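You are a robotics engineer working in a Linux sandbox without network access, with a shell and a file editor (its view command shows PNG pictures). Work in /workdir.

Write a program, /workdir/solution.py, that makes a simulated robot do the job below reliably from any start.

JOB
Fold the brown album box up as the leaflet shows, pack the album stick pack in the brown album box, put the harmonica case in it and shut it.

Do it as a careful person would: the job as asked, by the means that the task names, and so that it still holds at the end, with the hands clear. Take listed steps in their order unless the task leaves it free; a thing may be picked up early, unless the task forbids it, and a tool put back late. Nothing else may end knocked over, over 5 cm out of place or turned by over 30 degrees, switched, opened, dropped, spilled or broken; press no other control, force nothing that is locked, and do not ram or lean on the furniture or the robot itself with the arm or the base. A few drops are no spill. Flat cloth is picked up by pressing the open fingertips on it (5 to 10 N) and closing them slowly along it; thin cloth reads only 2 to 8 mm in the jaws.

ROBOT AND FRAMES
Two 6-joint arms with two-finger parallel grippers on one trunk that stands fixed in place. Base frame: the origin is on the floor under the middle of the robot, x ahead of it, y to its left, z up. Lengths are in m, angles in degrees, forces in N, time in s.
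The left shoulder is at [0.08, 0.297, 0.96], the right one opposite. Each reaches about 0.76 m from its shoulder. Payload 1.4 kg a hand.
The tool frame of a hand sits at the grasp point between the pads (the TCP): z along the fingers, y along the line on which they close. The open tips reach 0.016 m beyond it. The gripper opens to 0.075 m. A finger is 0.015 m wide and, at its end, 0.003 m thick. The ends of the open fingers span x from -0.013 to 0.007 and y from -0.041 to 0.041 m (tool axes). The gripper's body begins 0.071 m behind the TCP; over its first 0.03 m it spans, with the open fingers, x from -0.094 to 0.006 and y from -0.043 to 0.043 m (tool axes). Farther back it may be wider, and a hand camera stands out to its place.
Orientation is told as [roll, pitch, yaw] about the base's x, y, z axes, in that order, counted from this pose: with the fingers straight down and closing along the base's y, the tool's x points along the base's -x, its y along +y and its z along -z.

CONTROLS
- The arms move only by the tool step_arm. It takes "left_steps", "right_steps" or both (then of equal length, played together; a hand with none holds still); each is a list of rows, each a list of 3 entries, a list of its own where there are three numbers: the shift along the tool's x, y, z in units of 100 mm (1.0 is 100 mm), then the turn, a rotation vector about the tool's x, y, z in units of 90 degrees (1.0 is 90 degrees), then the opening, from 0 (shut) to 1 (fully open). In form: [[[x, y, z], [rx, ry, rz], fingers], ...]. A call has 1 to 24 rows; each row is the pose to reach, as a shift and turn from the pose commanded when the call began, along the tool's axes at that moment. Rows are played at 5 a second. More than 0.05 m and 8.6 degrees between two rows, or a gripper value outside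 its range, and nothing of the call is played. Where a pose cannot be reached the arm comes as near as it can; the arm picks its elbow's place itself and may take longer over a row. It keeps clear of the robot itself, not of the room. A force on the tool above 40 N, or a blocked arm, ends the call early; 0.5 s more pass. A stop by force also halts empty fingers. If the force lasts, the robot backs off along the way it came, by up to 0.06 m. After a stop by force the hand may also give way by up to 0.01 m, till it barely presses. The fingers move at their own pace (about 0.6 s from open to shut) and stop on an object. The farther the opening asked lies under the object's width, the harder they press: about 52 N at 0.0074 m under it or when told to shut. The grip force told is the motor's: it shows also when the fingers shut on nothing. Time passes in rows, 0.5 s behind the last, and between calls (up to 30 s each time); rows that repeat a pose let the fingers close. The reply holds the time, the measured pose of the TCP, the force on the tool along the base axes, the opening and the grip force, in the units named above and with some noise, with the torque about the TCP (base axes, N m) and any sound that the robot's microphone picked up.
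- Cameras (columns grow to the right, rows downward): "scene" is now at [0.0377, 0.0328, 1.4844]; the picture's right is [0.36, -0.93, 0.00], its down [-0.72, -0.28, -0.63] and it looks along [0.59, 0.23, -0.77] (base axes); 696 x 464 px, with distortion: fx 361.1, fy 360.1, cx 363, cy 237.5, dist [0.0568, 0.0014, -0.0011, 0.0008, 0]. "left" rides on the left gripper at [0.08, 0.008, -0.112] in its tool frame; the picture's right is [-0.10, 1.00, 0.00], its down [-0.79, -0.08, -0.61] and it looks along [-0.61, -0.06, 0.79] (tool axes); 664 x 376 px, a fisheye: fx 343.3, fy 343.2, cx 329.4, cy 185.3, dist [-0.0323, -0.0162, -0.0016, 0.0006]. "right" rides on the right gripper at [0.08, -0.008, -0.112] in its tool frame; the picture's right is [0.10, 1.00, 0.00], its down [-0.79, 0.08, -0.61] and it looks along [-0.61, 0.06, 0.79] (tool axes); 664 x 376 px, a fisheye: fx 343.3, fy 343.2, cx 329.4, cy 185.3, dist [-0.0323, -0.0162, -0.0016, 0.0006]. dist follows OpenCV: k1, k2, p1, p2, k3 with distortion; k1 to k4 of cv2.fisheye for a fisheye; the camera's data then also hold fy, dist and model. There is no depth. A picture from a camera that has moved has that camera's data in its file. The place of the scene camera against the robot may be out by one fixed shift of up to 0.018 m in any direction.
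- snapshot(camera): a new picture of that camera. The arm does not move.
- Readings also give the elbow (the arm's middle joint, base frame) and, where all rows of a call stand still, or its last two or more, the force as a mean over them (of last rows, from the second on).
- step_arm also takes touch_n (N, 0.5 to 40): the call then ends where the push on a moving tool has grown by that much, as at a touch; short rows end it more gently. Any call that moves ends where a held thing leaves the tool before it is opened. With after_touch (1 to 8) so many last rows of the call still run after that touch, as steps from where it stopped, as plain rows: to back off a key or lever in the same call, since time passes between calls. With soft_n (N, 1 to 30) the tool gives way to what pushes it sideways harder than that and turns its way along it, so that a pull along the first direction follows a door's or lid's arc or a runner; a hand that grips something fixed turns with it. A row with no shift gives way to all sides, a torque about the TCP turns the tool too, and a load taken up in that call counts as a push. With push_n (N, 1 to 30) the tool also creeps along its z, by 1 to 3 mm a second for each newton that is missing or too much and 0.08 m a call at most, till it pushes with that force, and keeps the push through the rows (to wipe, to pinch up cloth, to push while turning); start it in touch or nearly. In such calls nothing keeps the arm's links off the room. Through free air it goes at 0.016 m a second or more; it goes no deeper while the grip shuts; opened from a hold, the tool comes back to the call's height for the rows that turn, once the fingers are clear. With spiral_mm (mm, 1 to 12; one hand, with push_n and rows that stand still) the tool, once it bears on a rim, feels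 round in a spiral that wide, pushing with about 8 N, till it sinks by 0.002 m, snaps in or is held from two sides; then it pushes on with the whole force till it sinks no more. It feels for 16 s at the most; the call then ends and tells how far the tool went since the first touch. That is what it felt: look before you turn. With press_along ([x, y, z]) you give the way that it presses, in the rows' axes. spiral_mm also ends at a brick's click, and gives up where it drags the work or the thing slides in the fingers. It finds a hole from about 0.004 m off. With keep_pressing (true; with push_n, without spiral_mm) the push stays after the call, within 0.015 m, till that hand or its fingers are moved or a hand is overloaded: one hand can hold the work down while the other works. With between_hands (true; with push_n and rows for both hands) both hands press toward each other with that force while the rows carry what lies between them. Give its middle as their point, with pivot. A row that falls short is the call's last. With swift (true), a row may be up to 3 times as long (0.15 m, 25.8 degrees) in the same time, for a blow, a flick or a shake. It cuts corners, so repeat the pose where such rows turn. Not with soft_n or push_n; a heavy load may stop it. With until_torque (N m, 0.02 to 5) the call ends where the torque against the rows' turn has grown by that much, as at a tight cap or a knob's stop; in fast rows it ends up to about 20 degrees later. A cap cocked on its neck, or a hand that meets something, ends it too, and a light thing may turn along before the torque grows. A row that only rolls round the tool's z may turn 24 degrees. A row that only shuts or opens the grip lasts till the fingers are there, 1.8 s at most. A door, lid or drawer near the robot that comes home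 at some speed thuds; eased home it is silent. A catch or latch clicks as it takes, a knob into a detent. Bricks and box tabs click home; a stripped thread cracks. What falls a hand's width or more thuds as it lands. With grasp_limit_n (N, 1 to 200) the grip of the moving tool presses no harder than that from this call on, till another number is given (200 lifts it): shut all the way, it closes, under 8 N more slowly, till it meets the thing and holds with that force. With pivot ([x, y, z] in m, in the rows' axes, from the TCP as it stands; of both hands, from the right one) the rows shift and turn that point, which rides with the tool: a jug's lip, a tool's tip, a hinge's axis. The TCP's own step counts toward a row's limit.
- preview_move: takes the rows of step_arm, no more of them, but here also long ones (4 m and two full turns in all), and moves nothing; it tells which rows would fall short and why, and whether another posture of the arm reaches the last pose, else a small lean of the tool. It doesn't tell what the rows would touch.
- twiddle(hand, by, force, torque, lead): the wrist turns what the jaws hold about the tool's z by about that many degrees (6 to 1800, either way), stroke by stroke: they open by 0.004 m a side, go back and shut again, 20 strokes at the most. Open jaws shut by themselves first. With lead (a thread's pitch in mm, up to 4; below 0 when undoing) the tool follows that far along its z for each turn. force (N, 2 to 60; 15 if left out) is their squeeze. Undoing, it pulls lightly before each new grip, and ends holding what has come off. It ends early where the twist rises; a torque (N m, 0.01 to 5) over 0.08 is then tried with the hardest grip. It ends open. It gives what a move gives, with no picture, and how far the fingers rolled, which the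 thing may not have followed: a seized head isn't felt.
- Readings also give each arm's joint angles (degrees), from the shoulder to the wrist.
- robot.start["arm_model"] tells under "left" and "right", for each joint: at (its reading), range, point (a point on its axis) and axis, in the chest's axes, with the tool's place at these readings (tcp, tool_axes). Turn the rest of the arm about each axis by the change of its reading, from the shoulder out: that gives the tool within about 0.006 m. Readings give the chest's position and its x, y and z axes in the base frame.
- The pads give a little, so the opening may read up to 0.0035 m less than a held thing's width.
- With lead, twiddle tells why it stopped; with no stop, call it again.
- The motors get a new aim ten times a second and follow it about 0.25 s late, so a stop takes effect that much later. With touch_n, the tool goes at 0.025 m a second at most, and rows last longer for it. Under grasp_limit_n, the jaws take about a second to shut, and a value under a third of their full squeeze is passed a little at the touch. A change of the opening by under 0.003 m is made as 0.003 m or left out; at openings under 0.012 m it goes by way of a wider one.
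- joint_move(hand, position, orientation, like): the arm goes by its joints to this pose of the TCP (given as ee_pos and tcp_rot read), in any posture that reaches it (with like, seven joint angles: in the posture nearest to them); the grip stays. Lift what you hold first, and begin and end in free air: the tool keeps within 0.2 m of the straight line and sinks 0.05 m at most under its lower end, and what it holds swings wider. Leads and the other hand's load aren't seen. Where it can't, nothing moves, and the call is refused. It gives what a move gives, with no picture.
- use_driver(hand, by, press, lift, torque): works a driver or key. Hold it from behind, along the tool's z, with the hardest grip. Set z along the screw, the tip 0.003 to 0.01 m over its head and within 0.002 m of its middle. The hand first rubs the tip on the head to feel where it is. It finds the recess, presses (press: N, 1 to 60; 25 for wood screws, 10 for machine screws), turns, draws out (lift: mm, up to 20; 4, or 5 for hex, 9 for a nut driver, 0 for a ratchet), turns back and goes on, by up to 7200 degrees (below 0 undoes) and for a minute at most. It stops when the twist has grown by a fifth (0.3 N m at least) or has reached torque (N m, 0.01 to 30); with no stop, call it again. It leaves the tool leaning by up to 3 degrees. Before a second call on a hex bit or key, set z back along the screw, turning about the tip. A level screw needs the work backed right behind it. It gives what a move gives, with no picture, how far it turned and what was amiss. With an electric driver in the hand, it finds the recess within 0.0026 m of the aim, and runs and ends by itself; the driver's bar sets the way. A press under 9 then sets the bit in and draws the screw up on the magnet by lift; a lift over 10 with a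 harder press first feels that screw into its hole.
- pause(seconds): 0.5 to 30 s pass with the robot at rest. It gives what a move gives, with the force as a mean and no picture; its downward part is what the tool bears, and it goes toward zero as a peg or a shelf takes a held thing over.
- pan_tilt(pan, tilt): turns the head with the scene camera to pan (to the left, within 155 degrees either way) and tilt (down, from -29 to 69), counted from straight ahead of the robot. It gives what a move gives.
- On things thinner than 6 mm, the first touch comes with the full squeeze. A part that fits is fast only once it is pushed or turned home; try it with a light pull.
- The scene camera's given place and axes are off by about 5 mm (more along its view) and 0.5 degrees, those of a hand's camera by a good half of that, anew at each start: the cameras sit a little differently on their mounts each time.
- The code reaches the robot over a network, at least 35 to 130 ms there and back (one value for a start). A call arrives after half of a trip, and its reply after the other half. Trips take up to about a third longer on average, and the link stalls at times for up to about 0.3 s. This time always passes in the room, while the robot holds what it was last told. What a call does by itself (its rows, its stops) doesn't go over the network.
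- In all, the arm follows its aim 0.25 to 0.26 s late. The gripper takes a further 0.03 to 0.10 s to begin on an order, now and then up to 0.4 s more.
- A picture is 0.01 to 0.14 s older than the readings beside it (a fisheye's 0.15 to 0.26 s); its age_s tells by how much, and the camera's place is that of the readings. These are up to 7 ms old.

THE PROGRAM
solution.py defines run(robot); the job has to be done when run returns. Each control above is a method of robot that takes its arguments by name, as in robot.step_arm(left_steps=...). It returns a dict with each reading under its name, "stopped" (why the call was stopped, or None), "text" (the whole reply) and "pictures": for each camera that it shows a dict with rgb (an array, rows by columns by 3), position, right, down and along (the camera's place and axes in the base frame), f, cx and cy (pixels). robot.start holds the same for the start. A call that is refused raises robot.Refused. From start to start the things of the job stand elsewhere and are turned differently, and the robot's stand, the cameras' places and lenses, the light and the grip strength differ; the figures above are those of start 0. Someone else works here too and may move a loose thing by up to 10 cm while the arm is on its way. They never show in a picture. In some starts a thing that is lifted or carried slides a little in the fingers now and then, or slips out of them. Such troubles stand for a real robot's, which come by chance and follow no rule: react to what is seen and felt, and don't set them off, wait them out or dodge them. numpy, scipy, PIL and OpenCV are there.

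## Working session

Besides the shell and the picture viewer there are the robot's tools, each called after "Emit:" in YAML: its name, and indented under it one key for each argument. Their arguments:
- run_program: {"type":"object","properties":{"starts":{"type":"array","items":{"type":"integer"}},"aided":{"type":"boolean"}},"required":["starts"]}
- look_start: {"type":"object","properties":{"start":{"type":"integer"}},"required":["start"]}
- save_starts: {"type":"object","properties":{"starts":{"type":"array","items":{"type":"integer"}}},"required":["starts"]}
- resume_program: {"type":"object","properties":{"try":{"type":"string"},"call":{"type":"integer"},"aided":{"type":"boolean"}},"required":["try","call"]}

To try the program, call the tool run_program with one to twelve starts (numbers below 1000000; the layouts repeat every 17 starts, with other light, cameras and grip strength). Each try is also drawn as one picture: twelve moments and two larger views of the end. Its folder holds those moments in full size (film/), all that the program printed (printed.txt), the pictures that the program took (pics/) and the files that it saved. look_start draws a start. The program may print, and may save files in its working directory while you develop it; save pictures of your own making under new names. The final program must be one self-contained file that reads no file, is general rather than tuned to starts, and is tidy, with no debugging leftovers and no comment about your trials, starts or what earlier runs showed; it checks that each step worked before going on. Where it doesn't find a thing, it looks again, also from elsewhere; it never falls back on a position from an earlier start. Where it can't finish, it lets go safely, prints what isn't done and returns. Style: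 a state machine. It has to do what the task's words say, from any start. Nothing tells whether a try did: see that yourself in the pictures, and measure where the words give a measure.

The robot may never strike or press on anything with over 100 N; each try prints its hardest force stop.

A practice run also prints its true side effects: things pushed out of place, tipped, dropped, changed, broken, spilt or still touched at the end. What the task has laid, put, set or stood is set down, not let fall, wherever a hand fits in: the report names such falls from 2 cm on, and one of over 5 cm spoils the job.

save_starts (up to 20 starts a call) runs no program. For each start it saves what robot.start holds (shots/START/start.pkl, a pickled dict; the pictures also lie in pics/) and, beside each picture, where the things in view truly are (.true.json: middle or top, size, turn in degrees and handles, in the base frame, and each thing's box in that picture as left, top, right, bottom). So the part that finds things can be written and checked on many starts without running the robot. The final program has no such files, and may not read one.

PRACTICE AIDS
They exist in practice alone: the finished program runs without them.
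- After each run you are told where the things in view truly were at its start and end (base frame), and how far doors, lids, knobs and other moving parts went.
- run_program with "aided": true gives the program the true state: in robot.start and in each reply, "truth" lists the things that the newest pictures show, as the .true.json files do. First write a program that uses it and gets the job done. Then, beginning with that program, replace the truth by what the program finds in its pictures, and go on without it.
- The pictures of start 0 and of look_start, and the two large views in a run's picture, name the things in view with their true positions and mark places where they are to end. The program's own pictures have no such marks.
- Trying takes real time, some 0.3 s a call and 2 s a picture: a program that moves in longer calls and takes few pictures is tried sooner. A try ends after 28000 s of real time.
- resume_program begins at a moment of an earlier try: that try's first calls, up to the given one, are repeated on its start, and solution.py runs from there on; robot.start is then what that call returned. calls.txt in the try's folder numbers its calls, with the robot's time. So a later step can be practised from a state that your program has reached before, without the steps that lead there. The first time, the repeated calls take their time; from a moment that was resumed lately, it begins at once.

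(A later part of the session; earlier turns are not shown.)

```bash
cd /workdir/runs; grep -v "^   " 044_start13/log.txt | sed 's/inner=9[0-9] //; s/be[LR]=[0-9]* //g' | cut -c1-130; grep -v "^   " 041_start13/log.txt | sed 's/inner=9[0-9] //; s/be[LR]=[0-9]* //g' | cut -c1-130 | tail -7
```

```text
432 flap 60 tip [-21.  54.] felt [-0.8 -3.8] back=90 wL=94 lid=65 flap=58 wR=98 box(489,51,14,z0,t0)
433 flap 80 tip [-22.  54.] felt [-1.4 -2.9] back=90 wL=94 lid=66 flap=82 wR=98 box(489,51,14,z0,t0)
434 flap 100 tip [-20.  54.] felt [-1.3 -1.3] back=85 wL=94 lid=73 flap=94 wR=98 box(489,52,14,z0,t0)
435 down 0 tip [-18.  54.] felt [-3.  -2.4] back=85 wL=94 lid=73 flap=94 wR=98 box(487,54,14,z0,t0)
436 down 4 tip [-17.  52.] felt [-4.4 -4.1] back=85 wL=94 lid=73 flap=100 wR=98 box(487,54,14,z0,t0)
437 down 8 tip [-18.  49.] felt [-4.7 -3.8] back=86 wL=94 lid=77 flap=106 wR=98 box(487,54,14,z0,t0)
438 down 11 tip [-18.  45.] felt [-5.4 -4.6] back=86 wL=94 lid=80 flap=108 wR=98 box(487,54,14,z0,t0)
440 off tip [-18.  41.] felt [-1.5 -6.5] back=87 wL=94 lid=84 flap=92 wR=97 box(487,54,14,z0,t0)
CHECKPOINT tucked 440 back=87 front=89 wL=94 sL=91 lid=84 flap=92 wR=97 sR=90 top=86 box(487,54,14,z0,t0)
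442 lid 174 tip [-19.  31.] felt [-1.2 -6.9] back=88 wL=94 lid=95 flap=85 wR=97 box(487,55,14,z0,t0)
443 lid 180 tip [-20.  31.] felt [ -1.6 -10. ] back=88 wL=94 lid=95 flap=85 wR=97 box(487,55,14,z0,t0)
444 lid 180 tip [-21.  31.] felt [ -1.6 -15. ] back=88 wL=94 lid=95 flap=85 wR=97 box(487,55,14,z0,t0)
445 off tip [-15. 129.] felt [-0.1  0.2] back=88 wL=94 lid=95 flap=85 wR=97 box(486,55,14,z0,t0)
447 later tip [-15. 131.] felt [-0.3 -0.3] back=88 wL=94 lid=95 flap=85 wR=97 box(486,55,14,z0,t0)
CHECKPOINT tucked 454 back=90 front=89 wL=94 sL=91 lid=80 flap=96 wR=98 sR=90 top=86 box(489,51,14,z0,t0)
455 lid 172 tip [-85.  54.] felt [-1.  -2.3] back=90 wL=94 lid=88 flap=92 wR=98 box(489,51,14,z0,t0)
456 lid 176 tip [-86.  53.] felt [-1.  -2.9] back=90 wL=94 lid=89 flap=92 wR=98 box(489,51,14,z0,t0)
457 lid 180 tip [-87.  47.] felt [-1.3 -5.3] back=90 wL=94 lid=92 flap=90 wR=98 box(489,51,14,z0,t0)
458 lid 180 tip [-87.  47.] felt [-1.5 -9.6] back=90 wL=94 lid=92 flap=90 wR=98 box(489,51,14,z0,t0)
459 off tip [-55. 151.] felt [0.  1.1] back=71 wL=94 lid=58 flap=92 wR=98 box(481,57,12,z0,t0)
461 later tip [-55. 153.] felt [-0.3  0.3] back=70 wL=94 lid=58 flap=92 wR=98 box(481,57,12,z0,t0)
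```

```bash
cd /workdir/dev; ls ../runs/044_start13/pics | tail -3; python3 - <<'E'
import pickle,cv2,numpy as np,glob
ims=[cv2.imdecode(pickle.load(open(f'/workdir/runs/064_start0/v{n:04d}.pkl','rb'))['pic']['rgb'],1)[::-1,::-1,::-1] for n in (489,509)]
s=cv2.imread(sorted(glob.glob('/workdir/runs/044_start13/pics/*scene.png'))[-1])[150:400,300:560]; s=cv2.resize(s,None,fx=376/250,fy=376/250)
cv2.imwrite('/tmp/m.png',np.hstack([i[:,60:560] for i in ims]+[s]))
E
sed -n 8,40p src/20_card.py | cut -c1-170
```

```text
502_scene.png
509_scene.json
509_scene.png


def cut_pattern():
    """Each panel's parent, a point of its crease, its way out from there and its outline, flat, in mm."""
    def band(x0, y0, x1, y1):
        return [(-x0, y0), (x0, y0), (x1, y1), (-x1, y1)]

    panels = {
        "base": (None, None, None, band(HALF_X, -HALF_Y, HALF_X, HALF_Y)),
        "front": ("base", (0, -HALF_Y), (0, -1), band(98, -HALF_Y, 98, -132)),
        "top": ("front", (0, -130.6), (0, -1), band(95, -130.6, 95, -137.1)),
        "inner": ("top", (0, -137.1), (0, -1), band(93.9, -137.1, 91.5, -186.1)),
        "back": ("base", (0, HALF_Y), (0, 1), band(HALF_X, HALF_Y, HALF_X, 131.8)),
        "lid": ("back", (0, 130.6), (0, 1), band(93.8, 130.6, 93.8, 285)),
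        "flap": ("lid", (0, 283.7), (0, 1), band(88.7, 283.7, 76.5, 327)),
    }
    halves = {
        "tab": ("inner", (0, -186.1), (0, -1), [(37, -186.1), (72, -186.1), (72, -189), (37, -189)]),
        "side": ("base", (HALF_X, 0), (1, 0), [(HALF_X, -78.3), (145.8, -78.3), (145.8, 78.3), (HALF_X, 78.3)]),
        "front ear": ("side", (121, -78.3), (0, -1),
                      [(99, -78.3), (144.2, -78.3), (144.2, -118.5), (134, -139.2), (99, -139.2)]),
        "back ear": ("side", (121, 78.3), (0, 1), [(99, 78.3), (144.2, 78.3), (144.2, 115), (134.4, 135), (99, 135)]),
        "wing": ("lid", (92, 207), (1, 0), [(92, 136.3), (102, 139.4), (111.6, 146.3), (122.8, 160.6),
                                            (134.2, 182), (134.2, 262), (92, 278.9)]),
    }
    for tag, s in SIDES:
        for name, (parent, crease, out, outline) in halves.items():
            panels[f"{name} {tag}"] = (f"side {tag}" if parent == "side" else parent, (s * crease[0], crease[1]),
                                       (s * out[0], out[1]), [(s * x, y) for x, y in outline])
    return panels


PANELS = cut_pattern()
```

View /tmp/m.png

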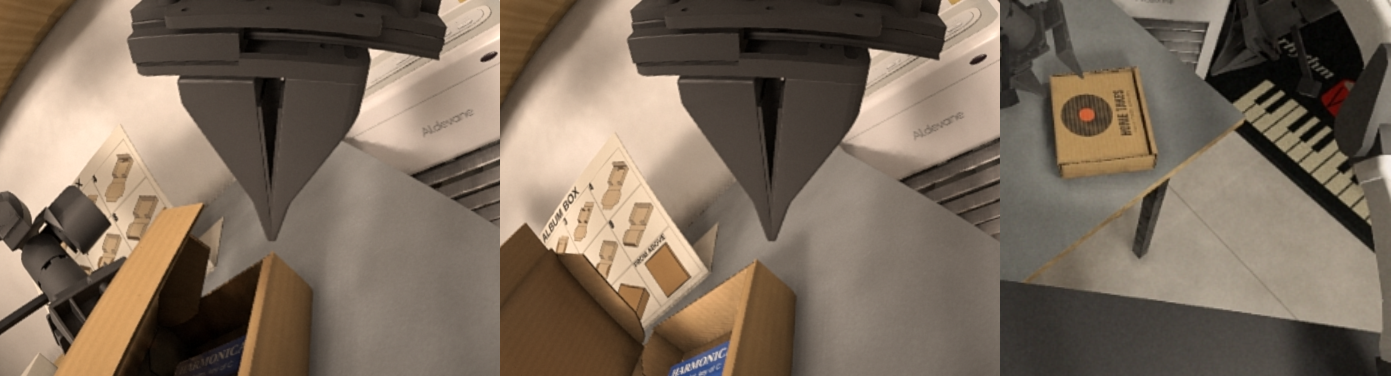

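```bash
cd /workdir/dev; python3 - <<'E'
from ed import *
edit('55_strokes.py',('''np.interp(total, (105, 135), (0, 60)), inward''','''np.interp(total, (105, 135), (0, 1.16 * self.lever + 1)),
                        inward'''))
cut('55_strokes.py','    def entry(self, total):','    def bear(self','''    def at_root(self, back, lid, inward=0):
        return self.tip(polar(48.9, back) + polar(10, back + lid) + polar(THICK / 2, back + lid - 90), -45, inward=inward)

    def entry(self, back, lid):
        return self.tip((245, 60), -50) if back + lid < 35 else self.tip(self.lid_at(50, 25) + (0, 30), -45)

    def sweep(self, arm, back, lid):
        """Brings the lid over from lying flat, or from where it has sprung back to."""
        if back + lid < 35:
            arm.glide(self.tip((245, 40), -50), self.tip((232, 12), -50))
            arm.glide(self.tip((228, 3), -50, press=2), self.tip((197, 3), -50, press=1, inward=1.5), speed=0.02)
            arm.glide(*[self.on_lid(total) for total in (10, 20, 30, *range(45, 136, 15))], speed=0.06)
        else:
            arm.glide(self.at_root(min(back, 70) - 15, lid), *[self.at_root(b, lid, 4) for b in (70, 80, 90)], speed=0.03)
            arm.glide(self.on_lid(135), speed=0.05)

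''')
cut('55_strokes.py','    def leave(self, arm):\n        arm.glide(self.tip((-self.lever','class Tucker','''    def leave(self, arm):
        arm.glide(self.tip((-self.lever + 4, 60), -33, WIDE), self.tip((-self.lever + 4, 130), -33, WIDE), speed=0.04)


''')
edit('55_strokes.py',('''    WAYS = Closer.WAYS

''','''    WAYS = Closer.WAYS
    EDGE = -17      # where the flap's edge is to go down, behind the front wall

'''),('self.hold(press=12), self.on_flap(Closer.AJAR, 45, 34)]','self.hold(press=12), self.tip((12, 100))]'))
cut('55_strokes.py','    def on_flap(self, total, flap',None,'''    @staticmethod
    def on_flap(back, lid, flap, along):
        slope = back + lid + flap
        out, up = polar(48.9, back) + polar(153.1, back + lid) + polar(along, slope) + polar(THICK / 2, slope - 90)
        return np.array([-out - 2 * HALF_Y, up])

    def tucked(self, back, lid):
        """The angles of back wall, lid and flap at which the flap's edge is over its way down."""
        beyond = self.on_flap(back, lid, 270 - back - lid, 0)[0] - THICK / 2 - self.EDGE
        return back, lid, 270 - back - lid + np.arcsin(np.clip(beyond / LENGTH["flap"], -0.8, 0.8)) / RAD

    def bend(self, arm, closer, lid, flap):
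        """Bends the flap down from this angle, while the other hand keeps the lid ajar."""
        fold = lid.AJAR - 90
        arm.glide(self.tip(self.on_flap(90, fold, flap - 22, 45)), self.tip(self.on_flap(90, fold, flap - 7, 34)), speed=0.04)
        for angle, force in zip(np.linspace(flap, self.tucked(90, fold)[2], 4)[1:], (1.2, 2.5, 3.5)):
            arm.rig.follow({arm: self.tip(self.on_flap(90, fold, angle, 31), inward=force),
                            closer: lid.on_lid(lid.AJAR, force)})

    def lower(self, arm, closer, lid, angles, totals):
        """Goes down with the flap, which stands at these angles, as the other hand goes through these totals."""
        here = self.measure(arm, -1.5)
        along = np.clip(np.linalg.norm(here - self.on_flap(*angles, 0)), 18, 38)
        for total in np.linspace(*totals, 3)[1:]:
            lower = self.tucked(angles[0], angles[1] + total - totals[0])
            out, up = here + self.on_flap(*lower, along) - self.on_flap(*angles, along)
            arm.rig.follow({arm: self.tip((out, max(up, 54)), inward=3.5), closer: lid.on_lid(total, 3.5)})

    def withdraw(self, arm, closer, lid, total):
        arm.rig.follow({closer: lid.on_lid(total, 3.5, 2)})
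        arm.lead = np.zeros(3)
        arm.rig.move({arm: [self.tip((15, 67))], closer: [lid.on_lid(total + 2, press=2)]}, speed=0.05)
        arm.glide(self.aside())

    def press(self, arm):
        arm.glide(self.tip((10, 95)), self.tip((-28, 90)), self.tip((-28, 62)))
        arm.glide(self.tip((-28, 46), press=7), speed=0.02)
        arm.rig.call("pause", seconds=10)

    def leave(self, arm):
        arm.glide(self.tip((-28, 52)), self.tip((-24, 70)), self.aside(), speed=0.04)
''')
cut('70_job.py','    def lid(self, attempt):','    def let_go(self):','''    def lid_angles(self):
        return [self.angle(crease) for crease in ("back", "lid", "flap")]

    def watch_lid(self, total, flap):
        """Measures the lid, which should stand at about these angles, from where the tucking hand is."""
        arm, way = self.cast[1]
        self.belief.reset(self.belief.slot("back"), 89, 1.5)
        self.touched(lid=(total - 103, total - 89, total - 75), flap=flap)
        self.glance(arm)
        return Tucker(self.belief.frames(), *way)

    def lid(self, attempt):
        (closer, reach), (arm, way) = self.cast = self.make_room(self.ahead("lid"))
        self.park(closer)
        tucker, start = self.get_ready(arm, Tucker, way), self.lid_angles()[:2]
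        lid = self.get_ready(closer, Closer, reach) if sum(start) < 35 else Closer(self.belief.frames(), *reach)
        self.travel(closer, lid.entry(*start))
        arm.glide(tucker.hold(40), tucker.hold(10))
        arm.glide(tucker.hold(press=12), speed=0.02)
        lid.sweep(closer, *start)
        arm.glide(tucker.pose((15, 66), 0, -40, 0), tucker.aside())
        self.rig.follow({closer: lid.on_lid(143)})
        return "tuck"

    def tuck(self, attempt):
        (closer, reach), (arm, _) = self.cast
        for total in (150, 153):
            self.rig.follow({closer: Closer(self.belief.frames(), *reach).on_lid(total)})
        tucker = self.watch_lid(150, (30, self.angle("flap"), 75))
        if self.unsure:
            self.let_go()
            return "check"
        lid, total = Closer(self.belief.frames(), *reach), Closer.AJAR
        lid.bear(closer, sum(self.lid_angles()[:2]))
        for _ in range(2):
            self.rig.follow({closer: lid.on_lid(total)})
        tucker.bend(arm, closer, lid, self.angle("flap"))
        for goal in (161, 166):
            tucker = self.watch_lid(total + 2, (75, 102, 130))
            drop = max(goal - sum(self.lid_angles()[:2]), 0)
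            tucker.lower(arm, closer, lid, self.lid_angles(), (total, total + drop))
            total += drop
        tucker.withdraw(arm, closer, lid, total + 4)
        tucker = self.watch_lid(173, (20, 88, 100))
        if self.angle("flap") < 75:
            return "tuck"
        self.rig.follow({closer: lid.on_lid(178, press=3)}, speed=0.03)
        closer.lead = np.zeros(3)
        tucker.press(arm)
        lid.leave(closer)
        self.belief.reset([self.belief.slot("back"), self.belief.slot("lid")], 90, 2)
        self.park(closer)
        tucker.leave(arm)
        self.park(arm)
        return "check"

    def check(self, attempt):
        self.rig.call("pause", seconds=10)
        self.touched()
        view = self.rig.view("scene")
        if not best_guess(self.belief, view, [dict(back=(back - 12, back, back + 12), lid=(lid - 15, lid, lid + 15),
                                                   flap=(15, flap, 95))
                                              for back, lid, flap in ((89, 85, 87), (89, 55, 55), (62, 52, 55))]):
            raise Trouble("the box is not found as it should be")
        back, lid, flap = self.lid_angles()
        return "done" if back + lid > 173 and flap > 70 else "lid"

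''')
edit('70_job.py',('''        "lid": ("shut the lid", 4),
''','''        "lid": ("bring the lid over", 3),
        "tuck": ("tuck the flap in and press the lid shut", 6),
        "check": ("make sure that the lid stays shut", 3),
'''),('''        self.steps = {}
''','''        self.cast = None        # the arms that shut the lid, and their ways
        self.steps = {}
'''))
edit('35_find.py',('''    return share > 0.55


''','''    return share if share > 0.55 else 0


def best_guess(belief, view, guesses):
    """Locates the card from each of several guesses at its creases, and keeps what fits best."""
    kept, fits = (belief.x, belief.cov), []
    for guess in guesses:
        belief.x, belief.cov = (part.copy() for part in kept)
        for crease, (_, likely, _) in guess.items():
            belief.reset(belief.slot(crease), likely, 4)
        share = locate(belief, view, {crease: (low, high) for crease, (low, _, high) in guess.items()})
        fits.append((share, belief.x, belief.cov))
    share, belief.x, belief.cov = max(fits, key=lambda fit: fit[0])
    return share


'''))
E
python3 embed.py 064_0:472; echo "OPT['mirror']=False; OPT['fine']=('back','lid','flap')" > x1.py; ./mk.sh o.py st.py x1.py
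```

```text
064_start0 472 106471
```

Emit:
resume_program:
  try: "064_start0"
  call: 472
  aided: true

```text
start 0: the program ran to its end; ended at 989 s after 0 calls; force stops 0; side effects: none; picture: runs/065_start0/film.png
truly, at the start (base frame, m): brown album box middle [0.436, 0.229, 0.741], turned 41.0 degrees; album stick pack middle [0.543, -0.026, 0.749], turned 178.0 degrees; brown album box inside top [0.435, 0.23, 0.743], turned 41.0 degrees; harmonica case middle [0.638, 0.041, 0.751], turned -84.0 degrees; brown album box left back ear middle [0.275, 0.23, 0.741], turned to 0.0 degrees (shut 90.0, open 0.0); brown album box back wall middle [0.366, 0.309, 0.741], turned to -0.0 degrees (shut 90.0, open 0.0); brown album box left lid wing middle [0.214, 0.316, 0.741], turned to 0.0 degrees (shut 90.0, open 0.0); brown album box left side middle [0.344, 0.15, 0.741], turned to 0.0 degrees (shut 90.0, open 0.0); brown album box lid middle [0.3, 0.386, 0.741], turned to 0.0 degrees (shut 90.0, open 0.0); brown album box right back ear middle [0.458, 0.388, 0.741], turned to 0.0 degrees (shut 90.0, open 0.0); brown album box lid flap middle [0.237, 0.459, 0.741], turned to 0.0 degrees (shut 90.0, open 0.0); brown album box left front ear middle [0.415, 0.069, 0.741], turned to -0.0 degrees (shut 90.0, open 0.0); brown album box right lid wing middle [0.382, 0.461, 0.741], turned to 0.0 degrees (shut 90.0, open 0.0); brown album box front wall middle [0.505, 0.149, 0.741], turned to -0.0 degrees (shut 90.0, open 0.0); brown album box right side middle [0.527, 0.308, 0.741], turned to 0.0 degrees (shut 90.0, open 0.0); brown album box wall top middle [0.524, 0.128, 0.741], turned to -0.0 degrees (shut 90.0, open 0.0)
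truly, at the end (base frame, m): brown album box middle [0.472, 0.057, 0.741], turned 30.0 degrees; album stick pack middle [0.437, 0.036, 0.752], turned -60.0 degrees; brown album box inside top [0.471, 0.059, 0.743], turned 30.0 degrees; harmonica case middle [0.503, 0.075, 0.754], turned -61.0 degrees; brown album box right lid wing middle [0.446, 0.284, 0.764], turned to 93.5 degrees (shut 90.0, open 0.0); brown album box lid middle [0.369, 0.237, 0.745], turned to -0.7 degrees (shut 90.0, open 0.0); brown album box lid flap middle [0.325, 0.313, 0.763], turned to 53.8 degrees (shut 90.0, open 0.0); brown album box right back ear middle [0.493, 0.161, 0.766], turned to 87.9 degrees (shut 90.0, open 0.0); brown album box back wall middle [0.419, 0.149, 0.742], turned to 2.1 degrees (shut 90.0, open 0.0); brown album box left lid wing middle [0.289, 0.194, 0.764], turned to 93.9 degrees (shut 90.0, open 0.0); brown album box left back ear middle [0.373, 0.09, 0.766], turned to 90.6 degrees (shut 90.0, open 0.0); album box leaflet middle [0.581, 0.472, 0.873], turned -48.0 degrees; brown album box right side middle [0.556, 0.106, 0.766], turned to 89.0 degrees (shut 90.0, open 0.0); brown album box left side middle [0.388, 0.009, 0.766], turned to 89.8 degrees (shut 90.0, open 0.0); brown album box right front ear middle [0.57, 0.023, 0.767], turned to 89.6 degrees (shut 90.0, open 0.0); brown album box wall top middle [0.511, -0.011, 0.791], turned to 85.9 degrees (shut 90.0, open 0.0)
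truly, parts that move: brown album box left back ear turns from 90 (shut) to 0 (open) degrees: 0 at the start, 0 to 90.6 on the way, 90.6 at the end; brown album box back wall turns from 90 (shut) to 0 (open) degrees: -0 at the start, -0 to 26.2 on the way, 2.1 at the end; brown album box left lid wing turns from 90 (shut) to 0 (open) degrees: 0 at the start, 0 to 159.1 on the way, 93.9 at the end; brown album box left side turns from 90 (shut) to 0 (open) degrees: 0 at the start, 0 to 90.3 on the way, 89.8 at the end; brown album box lid turns from 90 (shut) to 0 (open) degrees: 0 at the start, -5 to 3.5 on the way, -0.7 at the end; brown album box right back ear turns from 90 (shut) to 0 (open) degrees: 0 at the start, 0 to 88 on the way, 87.9 at the end; brown album box lid flap turns from 90 (shut) to 0 (open) degrees: 0 at the start, 0 to 108.3 on the way, 53.8 at the end; brown album box left front ear turns from 90 (shut) to 0 (open) degrees: -0 at the start, -0 to 94.1 on the way, 89.6 at the end
exception
```

```bash
cd /workdir/dev; FROM='sweep' W=150 N=60 ./last | sed 's/ w0 g[0-9]*//; s/ A([-0-9,]*)//; s/\(=[0-9]*\)\.[0-9]/\1/g'
```

```text
#### 065_start0
```

```bash
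cd /workdir/dev; tail -30 ../runs/065_start0/log.txt 2>/dev/null || ls .. ; wc -l src/*.py dbg.py; cat x1.py o.py
```

```text
resumed (988.4, 0.433) 988.5 0.4325
== lid 0 call 472 t=988 back=2 beL=91 beR=88 flap=54 front=89 feL=90 feR=90 inner=93 sL=90 sR=89 top=86 wL=94 wR=94
x(((rating.min(), cast) for cast, rating in self.ratings(site, boxes).items()), key=lambda r: r[0])
                                                         ~~~~~~~~~~~~^^^^^^^^^^^^^
  File "solution.py", line 1680, in ratings
    first, second = (role.ratings(site, boxes) for role in self.roles)
    ^^^^^^^^^^^^^
  File "solution.py", line 1680, in <genexpr>
    first, second = (role.ratings(site, boxes) for role in self.roles)
                     ~~~~~~~~~~~~^^^^^^^^^^^^^
  File "solution.py", line 1646, in ratings
    room = site.room(cast[0][0], stroke.outline, boxes)
                                 ^^^^^^^^^^^^^^
  File "solution.py", line 1464, in outline
    return [self.pose((200, 120), 0, -15, WIDE), self.entry(0), self.tip((228, 3), -50)] + [
                                                 ~~~~~~~~~~^^^
TypeError: Closer.entry() missing 1 required positional argument: 'lid'

   170 src/10_geom.py
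   147 src/20_card.py
   286 src/30_est.py
   207 src/35_find.py
   203 src/40_arm.py
   224 src/50_strokes.py
   342 src/55_strokes.py
   188 src/60_plan.py
   154 src/65_bench.py
   372 src/70_job.py
   142 dbg.py
  2435 total
OPT['mirror']=False; OPT['fine']=('back','lid','flap')
OPT.update(mirror=True)
```

```bash
cd /workdir/dev; cat src/55_strokes.py
```

```text
class Pitcher(WallHolder):
    """Holds a side wall and pitches the box, so that its front comes off the table."""

    WAYS = (("side L", "side R"), (28, 48), (1, -1), range(0, 25, 5))

    @property
    def outline(self):
        return [self.pose(0, WIDE, 55), self.pose(0, press=14), self.pose(Roller.PITCH)]

    @property
    def duet(self):
        return [self.pose(Roller.PITCH)] * 2 + [self.pose(0, press=14)] * 3


class Roller(Straddle):
    """Pushes the front wall up and rolls its inner wall over the ears and down into the box."""

    PITCH = 30
    WAYS = ((0, 35, -35), (1, -1), range(-25, 26, 5))
    # The inner fingertip's place, the hand's tilt, the gap, the push inward and the push down.
    OVER = ((2, 83, -15, 0, 2, 0), (-11, 83, -15, 0, 3, 0), (-23, 79, -15, 0, 5.5, 2), (-31, 74, -15, 10, 5, 3.5))
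    ASTRIDE = ((-33, 73, -15, 68, 4.5, 3.5), (-34, 72, -31, 68, 4.5, 3.5), (-38, 68, -31, 47, 4.5, 4.5))
    DOWN = ((-43, 57, -21, 48, 3.5, 6), (-43, 48, -13, 46, 3.5, 7), (-39, 40, -8, 40, 3.5, 9), (-32, 31, -3, 33, 3, 10),
            (-30, 18, 0, 30, 3, 10), (-27, 7, 0, 27, 3, 8))

    def __init__(self, frames, along, flip, lean):
        super().__init__(frames, "front", along, flip, lean)
        self.cost += abs(along) / 10

    @property
    def outline(self):
        return [self.vantage()] + self.duet

    @property
    def duet(self):
        return [self.tip((80, 100), -35), self.tip((-10, 165), -20)] + [
            self.station(*station) for station in (self.OVER[2], self.DOWN[1], self.DOWN[-1])]

    def vantage(self):
        return self.pose((10, 120), 0, 0, WIDE)

    def tip(self, place, tilt, gap=0, **loads):
        return self.pose(place, -gap / 2 - 1.5, tilt, gap, **loads)

    def station(self, out, up, tilt, gap, inward, press):
        return self.tip((out, up), tilt, gap, inward=inward, press=press)

    @staticmethod
    def crease_at(pitch):
        return polar(2 * HALF_Y, pitch) - (2 * HALF_Y, 0)

    def behind(self, front, slope, along, pitch):
        """The place behind the inner wall when the front wall and itself have these slopes."""
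        wall = polar(48.9, front) + polar(6.5, front + 0.25 * (slope - front))
        return self.crease_at(pitch) + wall + polar(along, slope) + polar(3, slope - 90)

    def raise_wall(self, arm, holder, hold):
        """Gets behind the front while the other hand pitches the box, and stands it up as the box comes level."""
        rig, taken = arm.rig, holder.here().at
        holder.glide(*[hold.pose(p, press=1) for p in np.linspace(0, self.PITCH, 6)], spin=25)
        start = self.crease_at(self.PITCH) + polar(107, self.PITCH - 2) - polar(30, 65)
        middle = self.behind(65, 70, 28, self.PITCH)
        arm.glide(self.tip(start + (45, 50), -35), self.tip(start + (16, 0), -35))
        for pose in (self.tip((start + middle) / 2 + 5, -35, inward=0.2), self.tip(middle, -30, inward=0.4),
                     self.tip(self.behind(78, 86, 30, self.PITCH), -20, inward=0.7)):
            rig.follow({arm: pose}, 0.008, speed=0.04)
        pitches = np.linspace(self.PITCH, 0, 16)[1:]
        rig.move({arm: [self.tip(self.behind(78, 86, 30, p), -20, inward=1) for p in pitches],
                  holder: [hold.pose(p, press=1) for p in pitches]}, speed=0.2)
        holder.glide(hold.pose(0, press=14))
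        self.origin = self.origin + (holder.here().at - taken) * (1, 1, 0)

    def roll(self, arm):
        """Takes the inner wall over the ears and down, leaning harder wherever it holds back."""
        arm.lead = np.zeros(3)
        for out, up, tilt, gap, inward, press in self.OVER:
            for extra in range(4):
                arm.glide(self.station(out, up, tilt, gap, inward + extra, press), speed=0.04)
                if self.measure(arm, -arm.width * 500 - 1.5)[0] < out + 7:
                    break
        for station in self.ASTRIDE:
            arm.glide(self.station(*station), dwell=2, spin=20)
        for out, up, tilt, gap, inward, press in self.DOWN:
            for extra in range(4):
                arm.glide(self.station(out, up, tilt, gap - 2 * extra, inward, press + 3 * extra), speed=0.04)
                if self.measure(arm, -arm.width * 500 - 1.5)[1] < up + 7:
                    break

    def pinch(self, gap):
        return self.pose((1.5, 2), max(gap, 9) / 2, 0, max(gap, 9), press=3, inward=3 * (gap > 15),
                         squeeze=max(9 - gap, 0))

    def clamp(self, arm):
        """Pinches the two walls together at their foot."""
        arm.glide(self.pinch(19), dwell=2)
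        arm.glide(self.pinch(0), dwell=5)
        self.origin = self.origin + self.out * (self.measure(arm)[0] + 3) / 1000

    def lock(self, arm, other, presser):
        """Eases the pinch while the other hand presses on the wall's top, till the tabs click into their slots."""
        other.glide(presser.pose(8))
        for press in (16, 22, 26, 30):
            other.glide(presser.pose(press=press), speed=0.02, dwell=2)
            for gap in (10, 13, 0):
                if arm.rig.clicks < 2:
                    arm.glide(self.pinch(gap), dwell=4)
            if arm.rig.clicks >= 2:
                break
        other.glide(presser.pose(press=1), presser.pose(60))
        arm.glide(self.pose((-3, 5), 0, 0, 28), dwell=2)
        arm.glide(self.pose((-3, 75), 0, 0, 28))


class Presser:
    """Presses on one end of the front wall's top with the shut fingertips."""

    WAYS = ((-75, 75), (1, -1), range(5, 50, 10))

    def __init__(self, frames, x, flip, lean):
        self.at = on_card(frames, x, 5 - HALF_Y, WALL + 4)
        self.R = frames[0][0] @ rot(EY * np.sign(x) * lean) @ facing(90 * flip)
        self.cost = lean / 15

    @property
    def outline(self):
        return [self.pose(60), self.pose(press=22)]

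    @property
    def duet(self):
        return [self.pose(press=22)]

    def pose(self, up=0, press=0):
        return Pose(self.at + EZ * up / 1000, self.R, 0, TIP - EX * 0.003, -EZ * press)


class Packer:
    """Holds an item by its long sides; the hand may lean along the item."""

    WAYS = ((0, 180), range(-20, 45, 5))

    def __init__(self, frames, item, turn, lean):
        self.item, self.lean, self.cost = item, lean, abs(lean) / 10
        self.berth = Footing(on_card(frames, item.berth, 0, 0), bearing(frames[0][0][:, 1]) + turn)

    @property
    def outline(self):
        return [self.vantage(self.berth), self.pose(self.berth, 70, WIDE), self.pose(self.berth, THICK)]

    def vantage(self, footing):
        pose = self.pose(footing, 0, WIDE)
        back = pose.R @ (0.02, 0, -0.075)
        return pose.but(at=pose.at + back + EZ * (0.07 - back[2]))

    def pose(self, footing, up, spare=0, press=0, shut=False):
        """The fingertips are at the item when that stands `up` mm over this footing."""
        return Pose(footing.place + EZ * (up + 7) / 1000, facing(footing.turn, self.lean),
                    min(self.item.size[1] + spare / 1000, FULL_OPEN), push=-EZ * press, aim=0 if shut else None)

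    def holds(self, arm):
        return abs(arm.width - self.item.size[1]) < 0.006

    def take(self, arm):
        footing = self.item.footing
        arm.glide(self.pose(footing, 35, 20), self.pose(footing, 0, 20), speed=0.05)
        arm.glide(self.pose(footing, 0, 3), dwell=1)
        arm.glide(self.pose(footing, 0, shut=True), dwell=8, grasp_limit_n=25)
        return self.holds(arm)

    def carry(self, arm, obstacles):
        """Takes the item to its berth, no higher than need be; tells whether it got there."""
        ends = (self.item.footing, self.berth)
        places = np.linspace(ends[0].place, ends[1].place, 16)
        turns = np.linspace(*[wrap(end.turn - bearing(end.place - ROOT[arm.hand])) for end in ends], 16)
        near = np.linalg.norm((places[:, None] - obstacles)[..., :2], axis=-1) < 0.085
        ups = ndimage.maximum_filter1d(np.where(near, obstacles[:, 2] - TABLE, 0).max(1) * 1000 + 13, 3)
        way = [self.pose(Footing(place, turn + bearing(place - ROOT[arm.hand])), up, shut=True)
               for place, turn, up in zip(places, turns, ups)]
        for part in (way[:1], way[1:8], way[8:], [self.pose(self.berth, 14, shut=True)]):
            arm.glide(*part, speed=0.1)
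            if not self.holds(arm):
                return False
        arm.glide(self.pose(self.berth, THICK, press=3, shut=True), speed=0.02)
        return True

    def release(self, arm):
        here = arm.here().but(width=min(self.item.size[1] + 0.014, FULL_OPEN))
        arm.glide(here, dwell=3, grasp_limit_n=200)
        arm.glide(here.but(at=(*here.at[:2], TABLE + 0.08)))


class Puller:
    """Draws an item nearer with the shut fingertips pressed on its top."""

    WAYS = [(lean, roll) for lean in range(0, 64, 7) for roll in (0, 90, -90) if roll or lean < 45]

    def __init__(self, hand, item, lean, roll):
        self.hand, self.item, self.lean, self.roll = hand, item, lean, roll

    def pose(self, place, up=0, press=0, pull=(0, 0, 0)):
        R = facing(bearing(place - ROOT[self.hand]), self.lean, self.roll)
        return Pose((*place[:2], TABLE + self.item.size[2] + up / 1000), R, 0,
                    TIP - np.sign(R[2].round(2)) * (0.005, 0.003, 0), pull - EZ * press)

    def draw(self, arm, goal):
        start = self.item.footing.place
        arm.glide(self.pose(start, 35), self.pose(start, 10))
        arm.glide(self.pose(start, press=4), speed=0.02)
        arm.glide(*[self.pose(at, press=4, pull=unit(goal - start) * 1.5) for at in np.linspace(start, goal, 6)],
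                  speed=0.05)
        arm.glide(self.pose(goal), self.pose(goal, 50))


class Closer(Straddle):
    """Gets under the end of the lid, lifts it and brings it over; `total` is its fold plus that of the back wall."""

    AJAR = 155
    WAYS = ((1, -1), range(-25, 26, 5))

    def __init__(self, frames, flip, lean):
        super().__init__(frames, "back", 0, flip, lean)
        self.lever, self.proud = 52, 0      # where the finger bears at last: how far along the lid, and how far off it

    @property
    def outline(self):
        return [self.pose((200, 120), 0, -15, WIDE), self.entry(0), self.tip((228, 3), -50)] + [
            self.on_lid(total) for total in (30, 60, 90, 135, 180)]

    @property
    def duet(self):
        return [self.on_lid(135), self.on_lid(self.AJAR + 11, 4)]

    def tip(self, place, tilt, gap=0, **loads):
        return self.pose(place, -gap / 2 - 3, tilt, gap, **loads)

    @staticmethod
    def lid_at(total, along):
        """A point of the lid's outer face."""
        return polar(48.9, min(90, 0.85 * total)) + polar(along, total) + polar(THICK / 2, total - 90)

    def on_lid(self, total, inward=0, press=0):
        along = np.interp(total, (0, 25, 60, 90, 120), (146, 143, 128, 90, self.lever))
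        off = np.interp(total, (0, 25, 60, 120), (5, 6, 0, self.proud))
        force = np.interp(total, (0, 30, 90, 120), (0.5, 1, 1.5, 3))
        return self.tip(self.lid_at(total, along) + polar(off, total - 90), np.interp(total, (30, 90), (-50, -33)),
                        np.interp(total, (105, 135), (0, 1.16 * self.lever + 1)),
                        inward=force * sin(total) + (total < 25) + inward,
                        press=press - force * cos(total))

    def at_root(self, back, lid, inward=0):
        return self.tip(polar(48.9, back) + polar(10, back + lid) + polar(THICK / 2, back + lid - 90), -45, inward=inward)

    def entry(self, back, lid):
        return self.tip((245, 60), -50) if back + lid < 35 else self.tip(self.lid_at(50, 25) + (0, 30), -45)

    def sweep(self, arm, back, lid):
        """Brings the lid over from lying flat, or from where it has sprung back to."""
        if back + lid < 35:
            arm.glide(self.tip((245, 40), -50), self.tip((232, 12), -50))
            arm.glide(self.tip((228, 3), -50, press=2), self.tip((197, 3), -50, press=1, inward=1.5), speed=0.02)
            arm.glide(*[self.on_lid(total) for total in (10, 20, 30, *range(45, 136, 15))], speed=0.06)
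        else:
            arm.glide(self.at_root(min(back, 70) - 15, lid), *[self.at_root(b, lid, 4) for b in (70, 80, 90)], speed=0.03)
            arm.glide(self.on_lid(135), speed=0.05)

    def bear(self, arm, total):
        """Notes where the finger is on a lid that is seen to stand at this angle."""
        place = self.measure(arm, -arm.width * 500 - 3) - self.lid_at(total, 0)
        self.lever, self.proud = np.clip(place @ polar(1, total), 35, 70), np.clip(place @ polar(1, total - 90), -8, 8)

    def leave(self, arm):
        arm.glide(self.tip((-self.lever + 4, 60), -33, WIDE), self.tip((-self.lever + 4, 130), -33, WIDE), speed=0.04)


class Tucker(Straddle):
    """Holds the box down while the lid comes over, and then tucks the flap in."""

    WAYS = Closer.WAYS
    EDGE = -17      # where the flap's edge is to go down, behind the front wall

    def __init__(self, frames, flip, lean):
        super().__init__(frames, "front", 0, flip, lean)

    @property
    def outline(self):
        return [self.aside(), self.hold(40), self.hold(press=12), self.tip((12, 100))]

    @property
    def duet(self):
        return [self.hold(press=12), self.tip((-23, 58), inward=4)]

    def tip(self, place, **loads):
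        return self.pose(place, -1.5, -45, 0, **loads)

    def hold(self, up=0, press=0):
        return self.pose((-3, 50 + up), 0, -40, 0, press=press)

    def aside(self):
        return self.tip((70, 100))

    @staticmethod
    def on_flap(back, lid, flap, along):
        slope = back + lid + flap
        out, up = polar(48.9, back) + polar(153.1, back + lid) + polar(along, slope) + polar(THICK / 2, slope - 90)
        return np.array([-out - 2 * HALF_Y, up])

    def tucked(self, back, lid):
        """The angles of back wall, lid and flap at which the flap's edge is over its way down."""
        beyond = self.on_flap(back, lid, 270 - back - lid, 0)[0] - THICK / 2 - self.EDGE
        return back, lid, 270 - back - lid + np.arcsin(np.clip(beyond / LENGTH["flap"], -0.8, 0.8)) / RAD

    def bend(self, arm, closer, lid, flap):
        """Bends the flap down from this angle, while the other hand keeps the lid ajar."""
        fold = lid.AJAR - 90
        arm.glide(self.tip(self.on_flap(90, fold, flap - 22, 45)), self.tip(self.on_flap(90, fold, flap - 7, 34)), speed=0.04)
        for angle, force in zip(np.linspace(flap, self.tucked(90, fold)[2], 4)[1:], (1.2, 2.5, 3.5)):
            arm.rig.follow({arm: self.tip(self.on_flap(90, fold, angle, 31), inward=force),
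                            closer: lid.on_lid(lid.AJAR, force)})

    def lower(self, arm, closer, lid, angles, totals):
        """Goes down with the flap, which stands at these angles, as the other hand goes through these totals."""
        here = self.measure(arm, -1.5)
        along = np.clip(np.linalg.norm(here - self.on_flap(*angles, 0)), 18, 38)
        for total in np.linspace(*totals, 3)[1:]:
            lower = self.tucked(angles[0], angles[1] + total - totals[0])
            out, up = here + self.on_flap(*lower, along) - self.on_flap(*angles, along)
            arm.rig.follow({arm: self.tip((out, max(up, 54)), inward=3.5), closer: lid.on_lid(total, 3.5)})

    def withdraw(self, arm, closer, lid, total):
        arm.rig.follow({closer: lid.on_lid(total, 3.5, 2)})
        arm.lead = np.zeros(3)
        arm.rig.move({arm: [self.tip((15, 67))], closer: [lid.on_lid(total + 2, press=2)]}, speed=0.05)
        arm.glide(self.aside())

    def press(self, arm):
        arm.glide(self.tip((10, 95)), self.tip((-28, 90)), self.tip((-28, 62)))
        arm.glide(self.tip((-28, 46), press=7), speed=0.02)
        arm.rig.call("pause", seconds=10)

    def leave(self, arm):
        arm.glide(self.tip((-28, 52)), self.tip((-24, 70)), self.aside(), speed=0.04)
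```

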